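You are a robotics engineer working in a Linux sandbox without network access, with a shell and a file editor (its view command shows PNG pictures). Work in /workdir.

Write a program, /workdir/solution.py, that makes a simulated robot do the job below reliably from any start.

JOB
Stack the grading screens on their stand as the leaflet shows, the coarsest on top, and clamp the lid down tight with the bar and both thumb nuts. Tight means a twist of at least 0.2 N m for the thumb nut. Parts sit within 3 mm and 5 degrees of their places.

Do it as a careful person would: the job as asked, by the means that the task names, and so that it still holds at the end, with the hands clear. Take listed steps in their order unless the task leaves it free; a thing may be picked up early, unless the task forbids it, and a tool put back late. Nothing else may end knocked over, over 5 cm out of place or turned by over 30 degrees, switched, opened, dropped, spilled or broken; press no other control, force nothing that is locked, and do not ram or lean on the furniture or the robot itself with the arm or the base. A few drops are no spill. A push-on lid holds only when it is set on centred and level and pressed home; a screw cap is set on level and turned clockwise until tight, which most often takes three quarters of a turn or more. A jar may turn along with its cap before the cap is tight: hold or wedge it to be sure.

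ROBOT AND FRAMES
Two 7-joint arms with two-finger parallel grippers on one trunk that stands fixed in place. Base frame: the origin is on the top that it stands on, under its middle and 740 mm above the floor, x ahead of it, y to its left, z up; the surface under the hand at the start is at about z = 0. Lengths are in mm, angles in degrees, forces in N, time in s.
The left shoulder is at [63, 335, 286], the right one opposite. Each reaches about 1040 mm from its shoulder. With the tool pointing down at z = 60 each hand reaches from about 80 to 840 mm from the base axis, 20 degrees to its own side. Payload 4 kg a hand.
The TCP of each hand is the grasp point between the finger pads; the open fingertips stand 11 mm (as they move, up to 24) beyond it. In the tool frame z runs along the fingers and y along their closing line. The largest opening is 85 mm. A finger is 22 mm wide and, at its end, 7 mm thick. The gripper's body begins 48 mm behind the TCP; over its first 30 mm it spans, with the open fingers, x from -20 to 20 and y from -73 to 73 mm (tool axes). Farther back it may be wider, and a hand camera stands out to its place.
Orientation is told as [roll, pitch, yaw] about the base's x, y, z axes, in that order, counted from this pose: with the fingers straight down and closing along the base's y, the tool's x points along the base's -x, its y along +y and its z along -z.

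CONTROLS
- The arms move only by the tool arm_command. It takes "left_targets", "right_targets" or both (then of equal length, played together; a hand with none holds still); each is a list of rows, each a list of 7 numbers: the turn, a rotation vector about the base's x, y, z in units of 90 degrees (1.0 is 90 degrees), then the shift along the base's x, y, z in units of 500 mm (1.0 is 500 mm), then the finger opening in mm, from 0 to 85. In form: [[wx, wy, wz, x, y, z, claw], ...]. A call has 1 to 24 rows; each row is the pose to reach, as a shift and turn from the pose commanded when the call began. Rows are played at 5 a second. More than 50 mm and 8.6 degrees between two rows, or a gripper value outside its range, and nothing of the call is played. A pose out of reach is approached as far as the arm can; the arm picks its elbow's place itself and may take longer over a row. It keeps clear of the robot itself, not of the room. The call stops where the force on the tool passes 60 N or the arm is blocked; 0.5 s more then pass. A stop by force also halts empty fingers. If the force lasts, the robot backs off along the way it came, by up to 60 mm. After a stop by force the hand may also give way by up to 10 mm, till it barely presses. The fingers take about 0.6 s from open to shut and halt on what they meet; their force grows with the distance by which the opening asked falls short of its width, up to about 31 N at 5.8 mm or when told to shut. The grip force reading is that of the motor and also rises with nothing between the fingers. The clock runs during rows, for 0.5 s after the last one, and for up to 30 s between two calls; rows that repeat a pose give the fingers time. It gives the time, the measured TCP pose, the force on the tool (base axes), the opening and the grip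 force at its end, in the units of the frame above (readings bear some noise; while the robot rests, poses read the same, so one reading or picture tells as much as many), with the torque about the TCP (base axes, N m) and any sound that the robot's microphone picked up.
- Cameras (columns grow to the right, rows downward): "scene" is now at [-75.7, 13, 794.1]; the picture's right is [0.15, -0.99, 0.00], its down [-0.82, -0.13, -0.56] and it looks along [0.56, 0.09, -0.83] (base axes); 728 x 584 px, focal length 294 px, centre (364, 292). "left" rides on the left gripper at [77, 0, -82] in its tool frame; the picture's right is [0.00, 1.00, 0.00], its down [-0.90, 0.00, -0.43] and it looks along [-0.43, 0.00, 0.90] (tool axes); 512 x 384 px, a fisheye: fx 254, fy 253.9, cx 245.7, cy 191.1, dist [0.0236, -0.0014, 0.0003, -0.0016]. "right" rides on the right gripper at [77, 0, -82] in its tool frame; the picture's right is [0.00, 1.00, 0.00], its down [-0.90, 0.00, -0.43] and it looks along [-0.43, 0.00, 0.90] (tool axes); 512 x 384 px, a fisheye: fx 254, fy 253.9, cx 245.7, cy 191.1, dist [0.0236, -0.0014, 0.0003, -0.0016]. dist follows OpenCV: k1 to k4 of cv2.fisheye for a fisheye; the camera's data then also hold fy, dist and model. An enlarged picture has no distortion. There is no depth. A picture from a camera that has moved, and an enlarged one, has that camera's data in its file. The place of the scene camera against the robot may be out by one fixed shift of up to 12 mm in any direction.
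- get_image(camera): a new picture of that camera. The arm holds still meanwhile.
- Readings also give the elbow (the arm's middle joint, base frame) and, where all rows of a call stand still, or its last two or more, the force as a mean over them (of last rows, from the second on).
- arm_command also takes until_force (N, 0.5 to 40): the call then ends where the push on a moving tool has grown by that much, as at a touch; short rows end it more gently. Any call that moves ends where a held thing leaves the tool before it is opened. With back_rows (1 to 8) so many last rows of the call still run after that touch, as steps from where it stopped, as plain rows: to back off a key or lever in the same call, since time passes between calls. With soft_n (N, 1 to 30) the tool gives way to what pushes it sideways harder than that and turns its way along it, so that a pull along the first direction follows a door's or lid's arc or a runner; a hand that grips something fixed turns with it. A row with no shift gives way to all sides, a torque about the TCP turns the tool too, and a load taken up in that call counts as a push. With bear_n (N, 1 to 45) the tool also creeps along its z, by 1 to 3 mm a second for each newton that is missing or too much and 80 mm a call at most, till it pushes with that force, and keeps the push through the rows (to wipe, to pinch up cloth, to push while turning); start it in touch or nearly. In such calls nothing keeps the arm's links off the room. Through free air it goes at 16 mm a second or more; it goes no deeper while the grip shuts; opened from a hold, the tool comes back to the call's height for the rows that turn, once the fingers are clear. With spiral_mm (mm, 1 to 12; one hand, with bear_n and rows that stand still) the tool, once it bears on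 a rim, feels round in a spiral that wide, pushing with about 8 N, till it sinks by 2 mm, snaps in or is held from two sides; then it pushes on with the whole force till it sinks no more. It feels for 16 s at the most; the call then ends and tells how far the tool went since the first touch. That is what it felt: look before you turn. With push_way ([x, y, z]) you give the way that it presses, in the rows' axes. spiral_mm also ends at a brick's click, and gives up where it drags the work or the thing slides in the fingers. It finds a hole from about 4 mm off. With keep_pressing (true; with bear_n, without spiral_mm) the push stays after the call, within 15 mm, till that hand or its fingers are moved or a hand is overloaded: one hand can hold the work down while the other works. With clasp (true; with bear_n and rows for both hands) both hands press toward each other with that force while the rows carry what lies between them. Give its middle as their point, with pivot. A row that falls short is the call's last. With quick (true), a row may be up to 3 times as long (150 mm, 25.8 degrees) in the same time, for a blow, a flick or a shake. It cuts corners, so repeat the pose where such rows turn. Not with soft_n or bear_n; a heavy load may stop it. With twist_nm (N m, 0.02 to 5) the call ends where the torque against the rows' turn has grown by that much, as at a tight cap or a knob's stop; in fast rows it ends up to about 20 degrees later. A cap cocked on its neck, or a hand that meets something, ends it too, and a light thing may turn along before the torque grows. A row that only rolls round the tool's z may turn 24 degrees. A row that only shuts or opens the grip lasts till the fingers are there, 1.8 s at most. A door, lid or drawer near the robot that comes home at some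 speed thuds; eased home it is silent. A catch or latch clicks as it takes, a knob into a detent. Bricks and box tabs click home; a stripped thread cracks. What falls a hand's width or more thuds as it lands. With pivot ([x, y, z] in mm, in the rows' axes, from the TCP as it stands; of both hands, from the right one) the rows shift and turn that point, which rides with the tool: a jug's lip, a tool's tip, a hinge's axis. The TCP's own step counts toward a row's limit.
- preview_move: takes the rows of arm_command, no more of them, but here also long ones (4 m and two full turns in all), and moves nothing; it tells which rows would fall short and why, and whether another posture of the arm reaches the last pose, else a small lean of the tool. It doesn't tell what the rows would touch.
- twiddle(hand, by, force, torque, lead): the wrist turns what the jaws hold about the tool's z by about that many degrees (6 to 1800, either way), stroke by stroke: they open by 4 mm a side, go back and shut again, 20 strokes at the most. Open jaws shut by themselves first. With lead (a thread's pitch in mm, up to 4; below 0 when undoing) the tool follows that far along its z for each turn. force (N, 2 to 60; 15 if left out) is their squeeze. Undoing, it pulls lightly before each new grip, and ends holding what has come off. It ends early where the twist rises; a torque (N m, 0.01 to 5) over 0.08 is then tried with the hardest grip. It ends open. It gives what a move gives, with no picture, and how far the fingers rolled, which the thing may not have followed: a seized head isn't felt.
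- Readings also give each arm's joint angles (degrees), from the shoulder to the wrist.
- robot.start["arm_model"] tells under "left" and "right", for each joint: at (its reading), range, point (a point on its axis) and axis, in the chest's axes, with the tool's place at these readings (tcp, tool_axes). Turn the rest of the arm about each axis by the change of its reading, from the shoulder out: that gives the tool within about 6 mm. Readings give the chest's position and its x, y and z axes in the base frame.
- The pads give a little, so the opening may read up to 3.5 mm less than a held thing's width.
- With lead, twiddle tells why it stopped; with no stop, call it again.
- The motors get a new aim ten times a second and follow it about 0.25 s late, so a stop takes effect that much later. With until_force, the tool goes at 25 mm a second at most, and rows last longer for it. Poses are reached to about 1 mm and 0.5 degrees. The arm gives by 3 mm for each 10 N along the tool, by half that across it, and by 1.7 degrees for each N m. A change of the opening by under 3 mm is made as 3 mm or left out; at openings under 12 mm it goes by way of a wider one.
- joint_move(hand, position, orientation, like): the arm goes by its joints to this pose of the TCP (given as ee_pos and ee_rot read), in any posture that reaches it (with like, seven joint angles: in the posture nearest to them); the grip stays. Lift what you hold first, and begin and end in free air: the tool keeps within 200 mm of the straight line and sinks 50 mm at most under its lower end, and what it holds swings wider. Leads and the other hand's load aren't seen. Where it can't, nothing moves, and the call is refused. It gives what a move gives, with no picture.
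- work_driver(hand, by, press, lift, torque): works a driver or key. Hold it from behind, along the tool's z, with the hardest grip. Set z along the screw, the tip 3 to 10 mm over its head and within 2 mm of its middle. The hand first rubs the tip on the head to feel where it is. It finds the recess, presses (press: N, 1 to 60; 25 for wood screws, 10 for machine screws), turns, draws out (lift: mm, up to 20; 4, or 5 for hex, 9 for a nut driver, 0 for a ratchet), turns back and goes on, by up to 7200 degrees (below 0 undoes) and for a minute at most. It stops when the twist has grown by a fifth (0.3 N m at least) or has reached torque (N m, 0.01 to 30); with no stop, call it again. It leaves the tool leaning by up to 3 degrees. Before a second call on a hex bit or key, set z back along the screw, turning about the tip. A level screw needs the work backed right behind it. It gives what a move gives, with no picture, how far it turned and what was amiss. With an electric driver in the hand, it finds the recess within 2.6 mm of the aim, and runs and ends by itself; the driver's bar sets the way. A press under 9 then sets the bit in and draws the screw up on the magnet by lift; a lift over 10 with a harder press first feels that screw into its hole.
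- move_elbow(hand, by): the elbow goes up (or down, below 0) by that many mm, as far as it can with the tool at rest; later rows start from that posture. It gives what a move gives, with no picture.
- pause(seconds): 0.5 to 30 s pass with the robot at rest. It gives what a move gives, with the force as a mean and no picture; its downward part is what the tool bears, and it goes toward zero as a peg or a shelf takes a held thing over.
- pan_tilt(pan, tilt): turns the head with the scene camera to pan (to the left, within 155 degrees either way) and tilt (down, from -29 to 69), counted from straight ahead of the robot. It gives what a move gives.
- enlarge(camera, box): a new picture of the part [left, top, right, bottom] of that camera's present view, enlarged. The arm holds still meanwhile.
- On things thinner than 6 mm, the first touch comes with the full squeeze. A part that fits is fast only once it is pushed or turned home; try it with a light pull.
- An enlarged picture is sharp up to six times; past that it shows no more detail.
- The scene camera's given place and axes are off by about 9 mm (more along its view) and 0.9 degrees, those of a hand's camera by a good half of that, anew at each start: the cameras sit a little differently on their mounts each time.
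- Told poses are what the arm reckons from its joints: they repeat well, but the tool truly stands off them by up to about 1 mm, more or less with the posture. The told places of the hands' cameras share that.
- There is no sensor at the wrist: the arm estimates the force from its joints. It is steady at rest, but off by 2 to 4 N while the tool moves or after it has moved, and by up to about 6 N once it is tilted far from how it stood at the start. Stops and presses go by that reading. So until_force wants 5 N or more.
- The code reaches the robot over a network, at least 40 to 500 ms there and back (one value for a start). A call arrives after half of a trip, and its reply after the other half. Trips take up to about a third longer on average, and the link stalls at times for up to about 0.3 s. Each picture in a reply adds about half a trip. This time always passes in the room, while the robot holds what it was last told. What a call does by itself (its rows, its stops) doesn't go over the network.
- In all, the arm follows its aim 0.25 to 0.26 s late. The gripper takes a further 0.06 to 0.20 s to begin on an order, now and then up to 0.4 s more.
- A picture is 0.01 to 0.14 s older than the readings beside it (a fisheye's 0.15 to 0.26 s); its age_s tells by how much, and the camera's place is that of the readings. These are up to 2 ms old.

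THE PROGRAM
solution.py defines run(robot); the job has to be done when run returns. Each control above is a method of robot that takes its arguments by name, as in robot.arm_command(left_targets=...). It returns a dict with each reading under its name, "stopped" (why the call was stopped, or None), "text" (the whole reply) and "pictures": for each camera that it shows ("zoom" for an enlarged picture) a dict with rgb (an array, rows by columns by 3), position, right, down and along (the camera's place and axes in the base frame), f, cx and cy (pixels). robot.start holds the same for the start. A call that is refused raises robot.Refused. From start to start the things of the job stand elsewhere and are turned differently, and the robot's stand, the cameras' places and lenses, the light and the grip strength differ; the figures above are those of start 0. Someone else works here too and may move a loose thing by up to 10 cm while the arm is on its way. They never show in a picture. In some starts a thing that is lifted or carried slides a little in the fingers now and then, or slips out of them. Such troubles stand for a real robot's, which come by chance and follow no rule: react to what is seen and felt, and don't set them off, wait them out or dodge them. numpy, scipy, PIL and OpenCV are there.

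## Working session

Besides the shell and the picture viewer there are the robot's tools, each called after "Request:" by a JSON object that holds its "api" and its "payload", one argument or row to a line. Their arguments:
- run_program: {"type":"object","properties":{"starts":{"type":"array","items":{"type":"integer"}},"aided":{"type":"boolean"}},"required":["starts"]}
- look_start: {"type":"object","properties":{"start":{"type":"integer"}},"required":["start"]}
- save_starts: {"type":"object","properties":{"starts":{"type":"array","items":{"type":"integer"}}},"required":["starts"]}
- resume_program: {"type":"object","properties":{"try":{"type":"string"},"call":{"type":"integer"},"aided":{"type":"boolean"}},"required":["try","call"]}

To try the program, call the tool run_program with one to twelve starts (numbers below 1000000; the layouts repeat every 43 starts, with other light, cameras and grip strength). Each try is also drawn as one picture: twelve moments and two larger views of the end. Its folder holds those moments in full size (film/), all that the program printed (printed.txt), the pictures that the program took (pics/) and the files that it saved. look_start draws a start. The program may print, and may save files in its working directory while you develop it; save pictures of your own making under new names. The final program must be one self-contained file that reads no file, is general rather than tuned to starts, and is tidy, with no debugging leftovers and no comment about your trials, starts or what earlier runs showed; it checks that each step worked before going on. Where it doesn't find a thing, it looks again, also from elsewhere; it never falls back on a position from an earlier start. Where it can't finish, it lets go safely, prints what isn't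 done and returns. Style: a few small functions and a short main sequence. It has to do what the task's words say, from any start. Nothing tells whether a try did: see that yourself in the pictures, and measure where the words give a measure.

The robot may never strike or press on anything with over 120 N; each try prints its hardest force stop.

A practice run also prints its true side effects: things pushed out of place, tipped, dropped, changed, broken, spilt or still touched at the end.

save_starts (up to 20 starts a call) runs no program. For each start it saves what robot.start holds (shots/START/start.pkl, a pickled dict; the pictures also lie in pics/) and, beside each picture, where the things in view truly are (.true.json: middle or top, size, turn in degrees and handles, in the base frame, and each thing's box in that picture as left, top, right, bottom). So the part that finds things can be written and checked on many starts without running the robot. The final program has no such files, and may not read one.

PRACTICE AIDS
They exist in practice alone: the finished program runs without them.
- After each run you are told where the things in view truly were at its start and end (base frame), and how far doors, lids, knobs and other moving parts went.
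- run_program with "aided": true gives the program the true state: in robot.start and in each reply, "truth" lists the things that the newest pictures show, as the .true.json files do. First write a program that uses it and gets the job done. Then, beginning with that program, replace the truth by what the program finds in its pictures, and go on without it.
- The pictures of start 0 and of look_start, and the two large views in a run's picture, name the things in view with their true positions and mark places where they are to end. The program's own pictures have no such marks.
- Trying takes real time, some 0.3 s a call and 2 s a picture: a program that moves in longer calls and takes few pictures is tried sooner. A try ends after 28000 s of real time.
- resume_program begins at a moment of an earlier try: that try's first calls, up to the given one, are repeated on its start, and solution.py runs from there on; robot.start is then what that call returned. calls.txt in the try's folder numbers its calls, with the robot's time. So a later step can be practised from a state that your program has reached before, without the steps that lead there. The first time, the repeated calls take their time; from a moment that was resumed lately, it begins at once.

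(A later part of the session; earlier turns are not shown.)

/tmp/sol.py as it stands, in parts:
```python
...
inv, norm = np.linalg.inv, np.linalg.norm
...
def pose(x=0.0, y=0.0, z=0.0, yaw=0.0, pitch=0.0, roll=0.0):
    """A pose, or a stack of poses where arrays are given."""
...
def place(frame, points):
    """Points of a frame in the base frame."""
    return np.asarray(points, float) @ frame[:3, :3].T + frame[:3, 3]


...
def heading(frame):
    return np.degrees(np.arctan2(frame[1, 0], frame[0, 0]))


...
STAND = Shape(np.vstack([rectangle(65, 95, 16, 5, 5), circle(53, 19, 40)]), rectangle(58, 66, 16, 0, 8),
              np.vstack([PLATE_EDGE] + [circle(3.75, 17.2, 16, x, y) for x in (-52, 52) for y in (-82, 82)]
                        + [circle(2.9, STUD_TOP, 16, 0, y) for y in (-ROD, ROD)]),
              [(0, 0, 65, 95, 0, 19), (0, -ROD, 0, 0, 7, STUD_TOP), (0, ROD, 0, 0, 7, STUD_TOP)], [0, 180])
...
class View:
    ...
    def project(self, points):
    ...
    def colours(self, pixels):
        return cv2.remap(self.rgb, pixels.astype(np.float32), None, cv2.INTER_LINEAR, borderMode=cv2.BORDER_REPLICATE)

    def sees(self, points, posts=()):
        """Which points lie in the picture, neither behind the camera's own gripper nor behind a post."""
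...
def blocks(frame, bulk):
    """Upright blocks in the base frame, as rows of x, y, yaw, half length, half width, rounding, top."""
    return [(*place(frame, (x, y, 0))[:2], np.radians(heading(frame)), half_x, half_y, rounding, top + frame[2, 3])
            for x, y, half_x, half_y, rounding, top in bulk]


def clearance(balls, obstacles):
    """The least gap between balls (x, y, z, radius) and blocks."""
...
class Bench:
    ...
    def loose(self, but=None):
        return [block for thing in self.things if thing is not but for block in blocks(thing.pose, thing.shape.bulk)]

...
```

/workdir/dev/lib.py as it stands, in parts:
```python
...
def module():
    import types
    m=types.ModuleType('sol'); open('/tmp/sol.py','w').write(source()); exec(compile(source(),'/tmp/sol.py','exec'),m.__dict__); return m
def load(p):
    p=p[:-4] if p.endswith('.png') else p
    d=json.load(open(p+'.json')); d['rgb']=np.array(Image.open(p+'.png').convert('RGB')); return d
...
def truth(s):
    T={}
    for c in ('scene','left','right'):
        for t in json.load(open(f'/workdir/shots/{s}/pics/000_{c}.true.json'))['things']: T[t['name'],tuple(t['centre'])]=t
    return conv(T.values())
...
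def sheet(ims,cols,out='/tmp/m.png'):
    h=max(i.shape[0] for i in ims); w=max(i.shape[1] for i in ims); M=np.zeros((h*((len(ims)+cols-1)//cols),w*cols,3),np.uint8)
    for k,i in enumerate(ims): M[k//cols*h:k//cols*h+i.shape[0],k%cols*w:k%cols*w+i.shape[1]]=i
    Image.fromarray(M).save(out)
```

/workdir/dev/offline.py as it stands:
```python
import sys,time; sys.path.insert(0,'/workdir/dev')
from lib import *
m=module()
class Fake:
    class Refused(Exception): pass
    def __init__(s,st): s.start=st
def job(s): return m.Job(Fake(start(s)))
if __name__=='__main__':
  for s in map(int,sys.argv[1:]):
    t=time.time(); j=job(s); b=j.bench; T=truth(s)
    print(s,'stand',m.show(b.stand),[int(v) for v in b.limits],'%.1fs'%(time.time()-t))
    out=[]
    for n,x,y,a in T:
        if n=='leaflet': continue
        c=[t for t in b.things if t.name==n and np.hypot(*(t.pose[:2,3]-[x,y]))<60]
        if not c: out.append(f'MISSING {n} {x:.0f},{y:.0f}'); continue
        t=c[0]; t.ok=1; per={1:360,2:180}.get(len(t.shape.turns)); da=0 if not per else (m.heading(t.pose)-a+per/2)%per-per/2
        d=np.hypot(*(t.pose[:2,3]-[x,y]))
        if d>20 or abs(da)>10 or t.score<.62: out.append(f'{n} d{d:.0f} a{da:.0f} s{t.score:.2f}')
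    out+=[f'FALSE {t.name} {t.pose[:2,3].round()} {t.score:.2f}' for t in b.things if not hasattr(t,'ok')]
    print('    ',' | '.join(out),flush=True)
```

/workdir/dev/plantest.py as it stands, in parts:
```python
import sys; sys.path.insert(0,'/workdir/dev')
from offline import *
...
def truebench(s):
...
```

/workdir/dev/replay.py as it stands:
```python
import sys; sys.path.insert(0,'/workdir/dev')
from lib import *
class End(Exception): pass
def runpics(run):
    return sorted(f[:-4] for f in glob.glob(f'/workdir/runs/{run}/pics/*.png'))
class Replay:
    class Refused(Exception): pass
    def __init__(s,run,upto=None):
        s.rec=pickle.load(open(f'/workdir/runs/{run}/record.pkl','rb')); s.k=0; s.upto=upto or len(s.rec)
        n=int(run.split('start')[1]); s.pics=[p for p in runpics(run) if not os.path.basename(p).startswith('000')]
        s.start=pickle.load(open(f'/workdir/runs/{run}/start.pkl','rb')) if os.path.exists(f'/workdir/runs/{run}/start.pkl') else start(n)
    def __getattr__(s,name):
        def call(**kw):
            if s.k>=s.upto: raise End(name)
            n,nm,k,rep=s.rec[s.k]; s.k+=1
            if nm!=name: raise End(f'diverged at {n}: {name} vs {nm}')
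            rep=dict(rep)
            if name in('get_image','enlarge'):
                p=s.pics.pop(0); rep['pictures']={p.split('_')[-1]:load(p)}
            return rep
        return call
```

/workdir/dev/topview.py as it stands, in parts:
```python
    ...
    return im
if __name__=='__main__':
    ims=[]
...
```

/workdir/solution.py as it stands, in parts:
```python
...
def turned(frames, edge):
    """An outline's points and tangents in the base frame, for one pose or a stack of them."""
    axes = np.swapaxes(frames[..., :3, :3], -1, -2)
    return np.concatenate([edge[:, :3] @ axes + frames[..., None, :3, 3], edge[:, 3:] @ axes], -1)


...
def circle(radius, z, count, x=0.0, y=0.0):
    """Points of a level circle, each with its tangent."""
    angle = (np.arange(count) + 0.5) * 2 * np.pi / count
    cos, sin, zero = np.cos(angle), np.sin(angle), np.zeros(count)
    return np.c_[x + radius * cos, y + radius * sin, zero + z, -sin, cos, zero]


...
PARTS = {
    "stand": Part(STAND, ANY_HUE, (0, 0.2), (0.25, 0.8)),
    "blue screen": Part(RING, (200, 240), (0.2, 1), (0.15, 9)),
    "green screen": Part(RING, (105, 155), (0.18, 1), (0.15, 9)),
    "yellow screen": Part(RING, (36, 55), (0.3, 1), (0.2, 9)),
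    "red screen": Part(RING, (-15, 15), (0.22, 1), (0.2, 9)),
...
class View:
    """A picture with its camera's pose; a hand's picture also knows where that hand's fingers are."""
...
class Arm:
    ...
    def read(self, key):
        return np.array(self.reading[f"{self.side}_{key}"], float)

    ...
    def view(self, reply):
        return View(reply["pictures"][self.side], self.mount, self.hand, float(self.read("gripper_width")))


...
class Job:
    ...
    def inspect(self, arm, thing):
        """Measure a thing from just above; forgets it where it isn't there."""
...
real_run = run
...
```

Request:
{"api": "run_program", "payload": {
  "starts": [0],
  "aided": true
}}

```text
start 0: the program ran to its end; ended at 1109 s after 349 calls; force stops 0; side effects: none; picture: runs/013_start0/film.png
truly, at the start (base frame, mm): catch pan middle [454.0, -210.0, 16.0], turned -90.0 degrees; blue grading screen middle [175.0, 154.0, 16.0], turned -38.0 degrees; green grading screen middle [230.0, -327.0, 16.0], turned 34.0 degrees; yellow grading screen middle [484.0, 148.0, 16.0], turned 12.0 degrees; red grading screen middle [196.0, -110.0, 16.0], turned 151.0 degrees; screen lid middle [244.0, 337.0, 12.0], turned -163.0 degrees; clamp bar middle [479.0, -45.0, 7.0], turned 92.0 degrees; thumb nut middle [354.0, 248.0, 7.0], turned 69.0 degrees; thumb nut middle [442.0, -401.0, 7.0], turned 24.0 degrees; grading leaflet middle [640.0, -250.0, 133.0], turned -90.0 degrees
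truly, at the end (base frame, mm): catch pan middle [329.0, -11.0, 32.0], turned -88.0 degrees; blue grading screen middle [329.0, -10.0, 58.0], turned -90.0 degrees; green grading screen middle [330.0, -10.0, 84.0], turned -90.0 degrees; yellow grading screen middle [329.0, -10.0, 110.0], turned -90.0 degrees; red grading screen middle [329.0, -11.0, 136.0], turned -90.0 degrees; screen lid middle [345.0, -11.0, 158.0], turned -118.0 degrees; clamp bar middle [345.0, -10.0, 177.0], turned 90.0 degrees; thumb nut middle [346.0, 64.0, 191.0], turned -57.0 degrees; thumb nut middle [346.0, -84.0, 191.0], turned -9.0 degrees; grading leaflet middle [640.0, -250.0, 133.0], turned -90.0 degrees; burr nut middle [276.0, 670.0, 7.0], turned -90.0 degrees; scrap tray middle [306.0, 490.0, 11.0], turned -90.0 degrees
pect bar (507.6 73.8 -0.0 | 59.7 -0.0 0.0) 0.71 0.89
[268 t595] gripped 27.90 (-0.3 0.6 -0.1 | 0.1 -0.1 0.1)
[272 t613] hold (-2.5 0.7 -4.9 | 0.1 -0.1 -0.0) 0.94
[275 t616] hold (-0.3 0.2 0.5 | 0.0 -0.1 -0.0) 0.96
[279 t622] aligned (0.4 0.2 28.9 | 0.0 0.2 -0.1)
[280 t627] down None (-0.2 -0.3 0.7 | 0.1 -0.1 0.2) [ 0.2 -1.   5.1]
[283 t630] check bar (-0.1 -0.2 -0.6 | 0.1 -0.3 0.6) 0.88
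[283 t630] take nut left True -1.60 (352.7 250.5 25.4 | -45.0 0.0 0.0) (346.4 65.2 210.0 | -179.9 -0.0 -0.1)
[287 t638] inspect nut (354.4 250.2 -0.0 | 0.0 -0.0 0.0) 0.93 0.95
[295 t652] gripped 27.60 (0.1 -1.1 -0.1 | 0.2 -0.0 -0.0)
[299 t662] hold (0.3 -1.4 -0.6 | 0.0 2.7 -0.0) 0.98
[302 t666] hold (0.4 0.1 -0.2 | 0.0 -0.3 -0.0) 0.98
[306 t671] aligned (0.1 0.6 14.9 | 0.3 -0.2 -0.2)
[307 t673] down None (0.7 -0.1 6.9 | 0.2 0.2 0.2) [-3.9 -0.7  4.1]
[308 t736] twiddle None 900.00 (-0.5 1.6 30.7 | 179.3 2.0 0.7) [  0.   32.2 -63.9 101.   29.6  68.3 108. ]
[309 t798] twiddle None 810.00 (0.2 1.7 29.4 | 88.7 1.0 -1.5) [ -4.7  52.9 -92.5 101.2  51.6  86.2 175.5]
[310 t851]   STOP twiddle the twist at the wrist rose to the torque asked for
[310 t851] twiddle the twist at the wrist rose to the torque asked for 450.00 (-0.3 1.7 28.8 | 177.7 1.5 1.0) [ -0.5  33.6 -66.2 101.3  32.   69.1 107. ]
[313 t853] check nut (-0.9 -0.2 1.5 | -0.0 0.0 -0.0) 0.92
[313 t853] take nut right True 0.00 (424.5 -393.0 25.4 | 150.0 0.0 0.0) (345.2 -83.5 210.0 | 179.9 0.0 -0.1)
[316 t860] inspect nut (441.9 -400.0 0.0 | 0.0 0.0 0.0) 0.82 0.98
[316 t860] take nut right True 0.00 (441.9 -400.0 25.4 | -150.0 -0.0 -0.0) (345.2 -83.5 210.0 | 179.9 0.0 -0.1)
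[319 t866] inspect nut (441.5 -400.1 -0.0 | 0.0 -0.0 0.0) 0.91 0.97
[327 t880] gripped 27.60 (0.2 0.0 -0.0 | -0.0 -0.2 0.0)
[333 t894] hold (0.6 -1.0 -0.5 | 0.0 1.8 -0.0) 0.97
[336 t898] hold (-0.6 0.1 0.9 | 0.0 0.3 -0.0) 0.99
[340 t903] aligned (0.1 -0.0 15.3 | 0.4 -0.4 -0.2)
[341 t905] down None (0.1 -0.5 7.7 | 0.0 0.1 0.1) [-1.2  2.1  4.4]
[342 t972] twiddle None 900.00 (-1.8 0.2 30.2 | 179.8 2.1 0.7) [  92.9   37.6   86.   107.5  -40.    76.  -175.3]
[343 t1034] twiddle None 730.00 (-1.5 0.7 28.2 | 169.6 2.3 1.1) [  93.    47.5   97.2  108.2  -48.5   85.3 -175.1]
[344 t1103]   STOP twiddle the twist at the wrist rose to the torque asked for
[344 t1103] twiddle the twist at the wrist rose to the torque asked for 598.00 (-1.3 0.7 26.3 | -80.0 -1.6 1.5) [ 82.4  22.5  59.2 108.3 -24.   62.8 -93.5]
[347 t1105] check nut (0.1 -0.9 0.8 | -0.0 0.0 0.0) 0.92
```

```bash
cd /workdir; cat runs/013_start0/printed.txt | cut -c1-200 | head -80
```

```text
[13 t50] calibrated left 6 (-1.0 -3.7 2.6 | -0.2 -0.1 -0.1) (346.5 -8.5 0.5 | -179.9 -0.0 -0.1) 0.96
[13 t50] room (np.int64(-395), np.int64(475), np.int64(-195), np.int64(25))
[28 t98] calibrated right 6 (3.3 4.0 -3.0 | -0.3 0.1 -0.3) (345.5 -9.0 0.8 | 179.9 0.0 -0.1) 0.96
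[28 t98] room (np.int64(-395), np.int64(475), np.int64(-195), np.int64(25))
[28 t98] take pan right True 0.00 (404.0 -208.0 27.5 | 180.0 0.0 0.0) (274.4 -8.9 44.2 | 179.9 0.0 -0.1)
[33 t111] inspect pan (470.5 -209.4 0.0 | -179.8 -0.0 -0.0) 0.92 0.91
[41 t125] gripped 19.90 (0.4 -0.1 -0.3 | 0.3 -0.2 -0.1)
[45 t133] hold (-1.0 0.1 1.8 | -0.1 1.2 -0.1) 0.92
[48 t144] hold (-0.3 -0.5 0.1 | -0.1 -2.8 0.0) 0.87
[52 t149] aligned (-1.0 0.3 9.0 | -0.3 0.2 -0.1)
[53 t151] down stopped in row 8 (right hand): the force on the tool changed by as much as was asked; the commanded pose now lies on the row's line, as far along as the tool got (-0.0 -0.3 2.5 | 0.3 0.
[54 t168] spiral (-4.8 6.5 1.7 | -1.2 1.1 -0.5) time: 168.5
[57 t172] check pan (0.9 0.7 -0.1 | 2.0 -0.2 -0.3) 0.99
[57 t172] take blue screen right True -5.40 (141.7 114.7 29.0 | -130.0 -10.0 0.0) (275.8 -9.0 71.7 | 179.9 -10.0 -0.1)
[61 t180] blue screen: the blue screen isn't where it was
[66 t190] take blue screen right True -5.40 (142.9 114.1 29.0 | -128.0 -10.0 0.0) (275.8 -9.0 71.7 | 179.9 -10.0 -0.1)
[69 t198] inspect blue screen (184.4 167.8 0.0 | -128.3 -0.0 -0.0) 0.91 0.94
[77 t211] gripped 19.90 (0.2 -0.0 -0.0 | -0.1 0.3 -0.0)
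[81 t218] hold (1.4 -1.2 -3.9 | 0.1 -2.0 -0.4) 0.97
[84 t228] hold (-0.2 0.4 0.6 | -0.1 0.1 -0.1) 0.95
[88 t233] aligned (0.2 0.1 9.0 | -0.0 0.0 0.2)
[89 t236] down None (-0.2 -0.4 0.3 | -0.1 0.5 -0.4) [ 0.  -0.3  3.7]
[92 t239] check blue screen (-0.5 -0.3 0.4 | -0.2 -1.4 0.1) 0.89
[92 t239] take green screen left True -8.70 (256.4 -371.0 29.0 | -58.0 -10.0 0.0) (276.9 -8.8 97.5 | -179.9 -10.0 -0.1)
[99 t261] inspect green screen (221.2 -311.4 0.0 | -56.3 -0.0 -0.0) 0.89 0.83
[107 t275] gripped 19.90 (-0.1 -0.1 -0.5 | -0.3 -0.3 -0.1)
[108 t276]   STOP arm_command stopped in row 6 (left hand): the held thing left the tool; the commanded pose is now the measured one
[108 t276] green screen: it slipped out of the fingers
[112 t281] take green screen left True -8.70 (255.4 -366.7 29.0 | -56.0 -10.0 0.0) (276.9 -8.8 97.5 | -179.9 -10.0 -0.1)
[115 t286] inspect green screen (224.9 -315.3 0.0 | -55.9 -0.0 0.0) 0.86 0.82
[123 t300] gripped 19.90 (-0.1 -0.5 0.1 | -0.3 -0.0 0.1)
[124 t302]   STOP arm_command stopped in row 7 (left hand): the held thing left the tool; the commanded pose is now the measured one
[124 t302] green screen: it slipped out of the fingers
[127 t305] take green screen left True -8.80 (261.4 -372.7 29.0 | -56.0 -10.0 0.0) (276.9 -8.8 97.5 | -179.9 -10.0 -0.1)
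[130 t309] inspect green screen (230.3 -320.4 0.0 | -56.9 0.0 0.0) 0.79 0.85
[138 t325] gripped 19.90 (0.0 1.0 -0.2 | 0.0 -0.3 0.0)
[142 t340] hold (-0.2 -1.8 1.8 | 0.5 0.7 -0.1) 0.92
[145 t349] hold (0.5 0.5 0.1 | -0.1 0.1 0.0) 0.95
[149 t354] aligned (0.3 -1.0 9.5 | 0.3 0.4 -0.2)
[150 t357] down stopped in row 8 (left hand): the force on the tool changed by as much as was asked; the commanded pose now lies on the row's line, as far along as the tool got (-0.4 0.8 0.6 | -0.2 0.
[153 t361] check green screen (-1.1 0.6 -0.2 | -0.3 -0.8 -0.1) 0.84
[153 t361] take yellow screen left True -0.10 (498.8 97.6 27.5 | -78.0 0.0 0.0) (275.6 -8.8 122.0 | -179.9 -0.0 -0.1)
[158 t373] inspect yellow screen (480.8 166.0 0.0 | -77.6 -0.0 -0.0) 0.97 0.95
[166 t387] gripped 19.90 (0.4 0.4 -0.6 | 0.2 0.2 0.4)
[170 t397] hold (0.5 -2.1 0.9 | 0.6 0.7 -0.2) 0.93
[173 t405] hold (0.0 0.4 0.5 | -0.4 0.3 0.0) 0.94
[177 t410] aligned (0.3 -0.3 9.2 | 0.1 0.1 -0.1)
[178 t413] down None (-0.4 0.6 -0.6 | -0.3 0.4 -0.0) [ 0.4 -1.6  4.2]
[181 t416] check yellow screen (-0.8 0.2 0.0 | -0.5 -0.9 -0.3) 0.94
[181 t416] take red screen left True -4.90 (219.2 -61.5 29.0 | 62.0 -10.0 0.0) (276.9 -8.9 149.5 | -179.9 -10.0 -0.1)
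[185 t427] inspect red screen (188.0 -123.8 0.0 | 61.1 -0.0 -0.0) 0.94 0.83
[193 t440] gripped 19.90 (0.7 0.9 -0.0 | -0.1 -0.0 0.6)
[197 t451] hold (-3.1 -1.8 0.8 | 0.3 0.6 -0.6) 0.94
[200 t458] hold (0.0 0.3 0.3 | -0.0 -0.0 0.0) 0.95
[204 t463] aligned (0.5 -0.7 8.3 | 0.2 -0.4 -0.0)
[205 t466] down None (-0.5 0.7 0.6 | 0.2 0.6 -0.1) [ 0.1 -0.9  5.3]
[208 t469] check red screen (-0.9 0.5 -0.3 | -0.3 -1.0 -0.0) 0.91
[208 t469] take lid right True -4.80 (240.7 336.5 33.9 | 105.0 0.0 0.0) (345.3 -9.4 180.7 | 149.9 -0.0 -0.1)
[214 t485] inspect lid (243.8 338.0 0.0 | 0.0 0.0 0.0) 0.91 0.90
[222 t499] gripped 44.10 (0.0 -0.3 0.2 | -0.0 0.2 -0.2)
[226 t508] hold (0.0 -0.8 -0.1 | -0.0 0.2 0.2) 0.90
[229 t513] hold (-0.6 0.3 0.4 | 0.0 -0.0 0.5) 0.90
[233 t518] aligned (0.2 -0.8 9.5 | -0.3 0.0 -0.0)
[234 t521] down None (-0.1 0.4 -0.3 | 0.0 -0.1 0.2) [-0.7 -1.2  4.3]
[237 t525] check lid (0.3 0.6 -1.3 | -0.0 -0.6 0.1) 0.94
[237 t525] take bar left False -10.30 (479.7 0.0 25.4 | -89.0 0.0 0.0) (483.1 31.8 25.4 | 60.0 0.0 0.0)
[242 t538] inspect bar (480.0 -44.2 -0.0 | 91.6 -0.0 -0.0) 0.92 0.98
[250 t552] gripped 27.90 (-0.0 -0.1 -0.1 | 0.1 -0.4 -0.1)
[257 t579] take bar left True -0.10 (505.6 70.8 25.4 | 60.0 0.0 0.0) (346.6 -8.8 195.9 | -89.9 0.1 -0.0)
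[260 t582] inspect bar (507.6 73.8 -0.0 | 59.7 -0.0 0.0) 0.71 0.89
[268 t595] gripped 27.90 (-0.3 0.6 -0.1 | 0.1 -0.1 0.1)
[272 t613] hold (-2.5 0.7 -4.9 | 0.1 -0.1 -0.0) 0.94
[275 t616] hold (-0.3 0.2 0.5 | 0.0 -0.1 -0.0) 0.96
[279 t622] aligned (0.4 0.2 28.9 | 0.0 0.2 -0.1)
[280 t627] down None (-0.2 -0.3 0.7 | 0.1 -0.1 0.2) [ 0.2 -1.   5.1]
[283 t630] check bar (-0.1 -0.2 -0.6 | 0.1 -0.3 0.6) 0.88
[283 t630] take nut left True -1.60 (352.7 250.5 25.4 | -45.0 0.0 0.0) (346.4 65.2 210.0 | -179.9 -0.0 -0.1)
[287 t638] inspect nut (354.4 250.2 -0.0 | 0.0 -0.0 0.0) 0.93 0.95
[295 t652] gripped 27.60 (0.1 -1.1 -0.1 | 0.2 -0.0 -0.0)
[299 t662] hold (0.3 -1.4 -0.6 | 0.0 2.7 -0.0) 0.98
```

View /workdir/runs/013_start0/film.png

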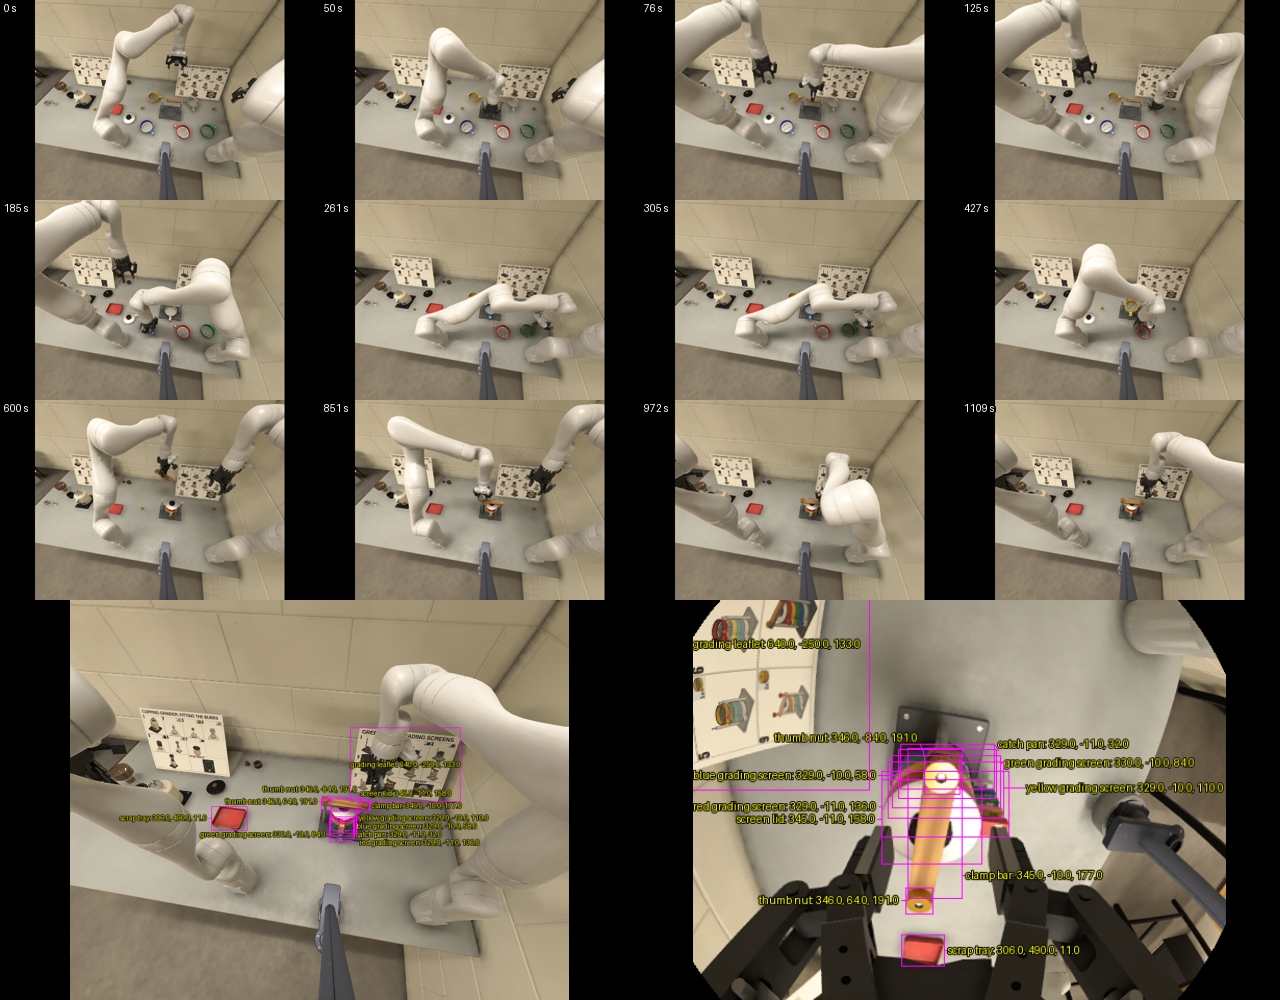

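```bash
cd /workdir; cat > /tmp/t.py <<'E'
import sys; sys.path.insert(0,'/workdir/dev')
from plantest import *
import cv2
ims=[]; rows=[]
for s in range(20):
    j=truebench(s); b=j.bench
    T={}
    for c in ('scene','left','right'):
        for t in json.load(open(f'/workdir/shots/{s}/pics/000_{c}.true.json'))['things']: T[t['name'],tuple(t['centre'])]=t
    o=[]
    for (n,c),t in T.items():
        if n not in NAMES or 'leaflet' in n:
            p=m.place(m.inv(b.stand),c); o.append(f"{n}:{p[0]:.0f},{p[1]:.0f}")
    gaps=[]
    for t in b.things:
        balls=np.c_[m.place(t.pose,t.shape.outline[:,:3]*[1,1,0]),np.zeros(len(t.shape.outline))]
        gaps.append((round(m.clearance(balls,b.loose(t))),round(m.clearance(balls,m.blocks(b.stand,m.STAND.bulk)))))
    print(s,[int(v) for v in b.limits],np.min(gaps,0),o)
    rows.append([(t.name,*m.place(m.inv(b.stand),t.pose[:3,3])[:2],m.heading(m.inv(b.stand)@t.pose)) for t in b.things])
    # rectified leaflet from the best view
    back,side,foot,end=b.limits
    u,v=np.meshgrid(np.linspace(0,480,420),np.linspace(300,0,260))
    P=m.place(b.stand,np.dstack([foot-v*0.5,u,v*0.87]))
    best=max(b.views,key=lambda w:w.sees(P).mean()+0.1*(w.hand is not None))
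    im=np.clip(best.colours(best.project(P))*190,0,255).astype(np.uint8); cv2.putText(im,str(s),(5,20),0,.7,(255,0,0),2); ims.append(im)
pickle.dump(rows,open('/tmp/rows.pkl','wb'))
for n in m.PARTS:
    a=np.array([r[1:3] for row in rows for r in row if r[0]==n])
    if len(a): print(n,a.min(0),a.max(0))
sheet(ims,4)
E
python /tmp/t.py; python - <<'E'
import pickle
r=pickle.load(open('/workdir/runs/013_start0/record.pkl','rb'))
for n,name,kw,rep in r:
    if name=='twiddle': print(n,rep['text'][:900].replace('\n',' | '),'\n')
E
```

```text
0 [-400, 470, -200, 20] [23 38] ['grading leaflet:-300,235']
1 [-390, 470, -200, -5] [40 42] ['grading leaflet:-296,226']
2 [-400, 475, -200, 20] [68 29] []
3 [-405, 485, -215, 35] [36 28] []
4 [-400, 460, -200, 15] [55 11] ['grading leaflet:-299,235']
5 [-390, 490, -205, 35] [28 31] ['grading leaflet:-295,247']
6 [-410, 475, -190, 20] [33  0] []
7 [-390, 465, -195, 20] [36 -4] ['worn ring burr:-300,-489']
8 [-400, 475, -210, -30] [56 23] ['grading leaflet:-296,252']
9 [-385, 470, -200, 35] [42 34] ['grading leaflet:-296,251']
10 [-400, 485, -205, -30] [74 48] ['grading leaflet:-302,240']
11 [-395, 485, -200, 25] [36 23] ['grading leaflet:-293,238']
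12 [-395, 475, -200, 20] [56 24] ['grading leaflet:-300,238', 'worn ring burr:-299,-482']
13 [-400, 485, -200, 30] [65 16] ['grading leaflet:-299,240']
14 [-400, 490, -185, 35] [47 40] ['grading leaflet:-280,249']
15 [-400, 475, -200, 40] [53 23] []
16 [-390, 480, -180, 20] [41 41] ['grading leaflet:-272,233']
17 [-390, 475, -205, -5] [57  8] ['grading leaflet:-306,245']
18 [-405, 485, -190, 40] [46 36] []
19 [-395, 495, -205, -120] [18  6] []
blue screen [-124.43 -264.01] [216.02  36.41]
green screen [-50.28  -0.08] [227.52 386.42]
yellow screen [-309.81 -277.01] [113.66 -48.29]
red screen [  4.41 -21.47] [206.02 245.44]
bar [-296.6  -146.44] [173.08  65.06]
lid [ -77.35 -373.34] [ 137.54 -123.24]
pan [-131.71   16.8 ] [153.5  347.56]
nut [-150.98 -393.01] [237.37 443.79]
308 time: 735.7 | left_ee_pos: [346.9, 63.6, 215.3] | left_ee_rot: [0.8, 2.0, -0.6] | left_force: [0.4, -1.2, 0.9] | left_mean force: [0.32, -1.22, 0.91] | left_torque: [0.11, 0.09, 0.0] | left_gripper_width: 41.2 | left_gripper_force: 0.2 | left_joint angles: [0.0, 32.2, -63.9, 101.0, 29.6, 68.3, 108.0] | left_elbow: [280.0, 338.9, 644.8] | right_ee_pos: [334.1, -229.0, 385.5] | right_ee_rot: [0.0, 0.0, 122.0] | right_force: [0.4, 0.8, -0.9] | right_mean force: [0.33, 0.88, -0.79] | right_torque: [-0.09, 0.05, 0.0] | right_gripper_width: 64.0 | right_gripper_force: 0.0 | right_joint angles: [24.5, -3.1, 4.2, 95.1, 0.2, 88.0, -78.3] | right_elbow: [42.0, -344.2, 706.0] | chest position: [0.0, -0.0, 285.8] | chest axes: [[1.0, 0.0, 0.0], [0.0, 1.0, 0.0], [0.0, 0.0, 1.0]] | head pan, tilt: [8.8, 55.7] | fingers rolled: 900.0 | strokes: 6 

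309 time: 798.1 | left_ee_pos: [346.2, 63.5, 214.0] | left_ee_rot: [-1.5, 1.1, -91.2] | left_force: [0.7, -2.1, 1.4] | left_mean force: [0.64, -2.09, 1.64] | left_torque: [0.32, 0.08, 0.03] | left_gripper_width: 41.2 | left_gripper_force: 0.1 | left_joint angles: [-4.7, 52.9, -92.5, 101.2, 51.6, 86.2, 175.5] | left_elbow: [390.1, 369.0, 544.1] | right_ee_pos: [334.1, -229.0, 385.5] | right_ee_rot: [0.0, 0.0, 122.0] | right_force: [0.3, 0.9, -0.8] | right_mean force: [0.35, 0.98, -0.95] | right_torque: [-0.11, 0.03, 0.0] | right_gripper_width: 64.0 | right_gripper_force: 0.1 | right_joint angles: [24.4, -3.1, 4.1, 95.1, 0.2, 88.0, -78.3] | right_elbow: [42.0, -344.2, 706.0] | chest position: [0.0, -0.0, 285.8] | chest axes: [[1.0, 0.0, 0.0], [0.0, 1.0, 0.0], [0.0, 0.0, 1.0]] | head pan, tilt: [8.8, 55.7] | fingers rolled: 810.0 | strokes: 6 

310 time: 850.6 | left_ee_pos: [346.7, 63.5, 213.4] | left_ee_rot: [1.1, 1.5, -2.2] | left_force: [-0.2, -0.4, 1.8] | left_mean force: [-0.27, -0.38, 1.84] | left_torque: [0.05, -0.02, -0.02] | left_gripper_width: 41.6 | left_gripper_force: 0.1 | left_joint angles: [-0.5, 33.6, -66.2, 101.3, 32.0, 69.1, 107.0] | left_elbow: [287.9, 340.9, 640.0] | right_ee_pos: [334.1, -229.0, 385.5] | right_ee_rot: [0.0, 0.0, 122.0] | right_force: [0.3, 1.1, -0.9] | right_mean force: [0.26, 1.07, -0.99] | right_torque: [-0.13, 0.03, -0.01] | right_gripper_width: 64.0 | right_gripper_force: 0.0 | right_joint angles: [24.4, -3.1, 4.1, 95.1, 0.2, 88.0, -78.3] | right_elbow: [42.0, -344.2, 706.0] | chest position: [0.0, -0.0, 285.8] | chest axes: [[1.0, 0.0, 0.0], [0.0, 1.0, 0.0], [0.0, 0.0, 1.0]] | head pan, tilt: [8.8, 55.7] | fingers rolled: 450.0 | strokes: 5 | stopped: the twist at the wrist rose to the torque asked for 

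342 time: 972.0 | left_ee_pos: [160.9, 604.4, 385.6] | left_ee_rot: [0.0, 0.1, 140.1] | left_force: [1.4, -1.7, 1.8] | left_mean force: [1.43, -1.69, 1.66] | left_torque: [0.29, 0.22, 0.02] | left_gripper_width: 47.7 | left_gripper_force: 0.0 | left_joint angles: [-71.1, -2.9, -0.9, 94.9, -0.1, 88.0, 110.1] | left_elbow: [47.9, 311.0, 706.0] | right_ee_pos: [347.0, -83.7, 214.8] | right_ee_rot: [0.8, 2.1, -0.3] | right_force: [-0.8, -0.6, -1.0] | right_mean force: [-0.51, -1.05, -1.26] | right_torque: [0.16, -0.14, 0.03] | right_gripper_width: 41.2 | right_gripper_force: 0.0 | right_joint angles: [92.9, 37.6, 86.0, 107.5, -40.0, 76.0, -175.3] | right_elbow: [58.1, -68.0, 615.1] | chest position: [0.0, -0.0, 285.8] | chest axes: [[1.0, 0.0, 0.0], [0.0, 1.0, 0.0], [0.0, 0.0, 1.0]] | head pan, tilt: [8.8, 55.7] | fingers rolled: 900.0 | strokes: 6 

343 time: 1034.2 | left_ee_pos: [160.8, 604.4, 385.6] | left_ee_rot: [0.0, 0.1, 140.1] | left_force: [1.1, -1.6, 1.7] | left_mean force: [1.08, -1.58, 1.68] | left_torque: [0.26, 0.18, 0.02] | left_gripper_width: 47.7 | left_gripper_force: 0.0 | left_joint angles: [-71.0, -2.9, -0.9, 95.0, -0.1, 88.0, 110.1] | left_elbow: [47.9, 311.0, 706.0] | right_ee_pos: [346.7, -84.2, 212.8] | right_ee_rot: [1.3, 2.3, -10.5] | right_force: [-0.5, -1.1, -0.7] | right_mean force: [-0.53, -0.93, -0.77] | right_torque: [0.17, -0.12, 0.0] | right_gripper_width: 41.2 | right_gripper_force: 0.0 | right_joint angles: [93.0, 47.5, 97.2, 108.2, -48.5, 85.3, -175.1] | right_elbow: [56.2, -15.2, 566.0] | chest position: [0.0, -0.0, 285.8] | chest axes: [[1.0, 0.0, 0.0], [0.0, 1.0, 0.0], [0.0, 0.0, 1.0]] | head pan, tilt: [8.8, 55.7] | fingers rolled: 730.0 | strokes: 5 

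344 time: 1102.7 | left_ee_pos: [160.8, 604.4, 385.6] | left_ee_rot: [0.0, 0.1, 140.1] | left_force: [0.7, -1.6, 1.3] | left_mean force: [0.63, -1.57, 1.27] | left_torque: [0.29, 0.12, 0.01] | left_gripper_width: 47.7 | left_gripper_force: 0.1 | left_joint angles: [-71.0, -2.9, -0.8, 95.0, -0.1, 88.0, 110.1] | left_elbow: [47.9, 311.0, 706.0] | right_ee_pos: [346.5, -84.2, 210.9] | right_ee_rot: [1.4, -1.7, 99.9] | right_force: [0.3, -0.5, -0.6] | right_mean force: [0.02, -0.49, -0.68] | right_torque: [0.1, 0.04, -0.09] | right_gripper_width: 41.2 | right_gripper_force: 0.0 | right_joint angles: [82.4, 22.5, 59.2, 108.3, -24.0, 62.8, -93.5] | right_elbow: [89.9, -166.0, 672.0] | chest position: [0.0, -0.0, 285.8] | chest axes: [[1.0, 0.0, 0.0], [0.0, 1.0, 0.0], [0.0, 0.0, 1.0]] | head pan, tilt: [8.8, 55.7] | fingers rolled: 598.0 | strokes: 6 | stopped: the twist at the wrist rose to the torque asked for 
```

View /tmp/m.png

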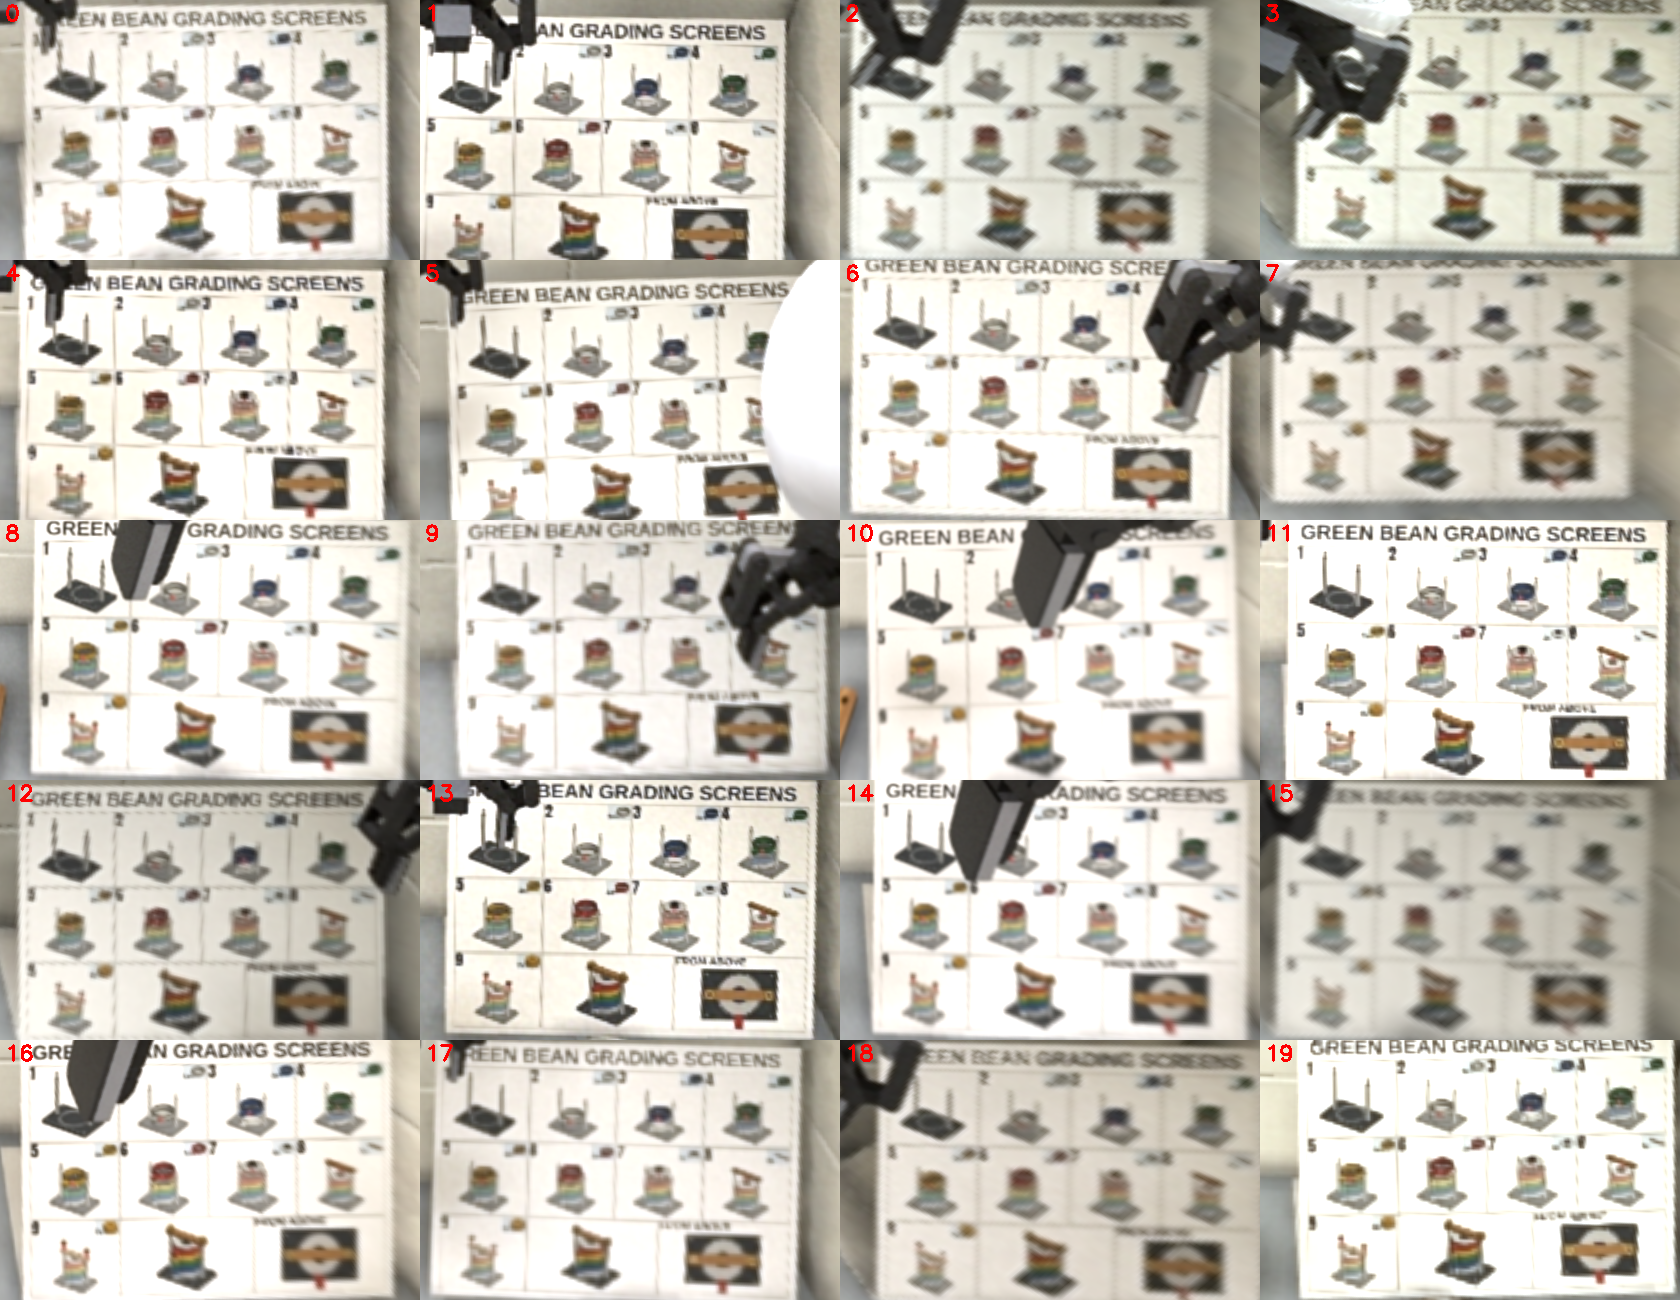

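```bash
cd /workdir; cat > dev/harvest.py <<'E'
"""replay a run with its own solution.py and collect every fit_pose call"""
import sys; sys.path.insert(0,'/workdir/dev')
from replay import *
import types, inspect
def runmodule(run):
    m=types.ModuleType('sol'); exec(compile(open(f'/workdir/runs/{run}/solution.py').read(),f'/workdir/runs/{run}/solution.py','exec'),m.__dict__); m.time.sleep=lambda s:0
    return m
def harvest(run):
    m=runmodule(run); m.log=lambda *a:0; R=Replay(run); out=[]; real=m.fit_pose
    def spy(view,outline,guess,spread,*a):
        r=real(view,outline,guess,spread,*a); f=inspect.currentframe().f_back; L=f.f_locals
        name=L.get('name') or getattr(L.get('thing'),'name',None) or f.f_back.f_locals.get('name')
        out.append(dict(call=R.k,kind=f.f_code.co_name,name=name,side=L['arm'].side if 'arm' in L else None,picture=view.picture,mount=m.inv(view.told)@view.camera,hand=view.hand,opening=view.opening,white=np.median(cv2.GaussianBlur(view.picture['rgb'].astype(np.float32),(0,0),.6)/np.maximum(view.rgb,1e-6),axis=(0,1)),guess=guess,spread=spread,pivot=a[0] if a else np.eye(4),pose=r[0],support=r[1]))
        return r
    m.fit_pose=spy
    try: m.real_run(R)
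    except (End,m.Mishap) as e: print('end',e,R.k)
    pickle.dump(out,open(f'/workdir/runs/{run}/fits.pkl','wb')); return out
def viewof(m,f):
    v=m.View(f['picture'],f['mount'],f['hand'],f['opening']); v.rgb/=f['white'].astype(np.float32); return v
import cv2
if __name__=='__main__':
    for r in sys.argv[1:]: print(r,len(harvest(r)))
E
python dev/harvest.py 013_start0
cat > dev/showfits.py <<'E'
import sys; sys.path.insert(0,'/workdir/dev')
from harvest import *
m=module()
def tile(f,P=None,size=440):
    v=viewof(m,f); e=m.turned(f['pose'] if P is None else P,m.PARTS[f['name']].shape.outline); p=v.project(e[:,:3])
    c=(p.min(0)+p.max(0))/2; h=(p.max(0)-p.min(0)).max()/2+14; k=size/(2*h)
    im=cv2.warpAffine(v.picture['rgb'],np.array([[k,0,size/2-k*c[0]],[0,k,size/2-k*c[1]]]),(size,size),flags=cv2.INTER_CUBIC)
    for q,s in zip((p-c)*k+size/2,v.sees(e[:,:3])): cv2.circle(im,tuple((q*8).astype(int).tolist()),9,(0,255,0) if s else (255,0,255),-1,cv2.LINE_AA,3)
    cv2.putText(im,f"{f['call']} {f['kind'][:7]} {f['name'][:6]} {f['support']:.2f}",(4,18),0,.6,(0,255,255),2); return im
if __name__=='__main__':
    F=pickle.load(open(f'/workdir/runs/{sys.argv[1]}/fits.pkl','rb'))
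    sheet([tile(f) for f in F if f['name'] and any(w in f['name'] or w==str(f['call']) for w in sys.argv[2:])],4)
E
python dev/showfits.py 013_start0 pan blue nut
```

```text
013_start0 42
```

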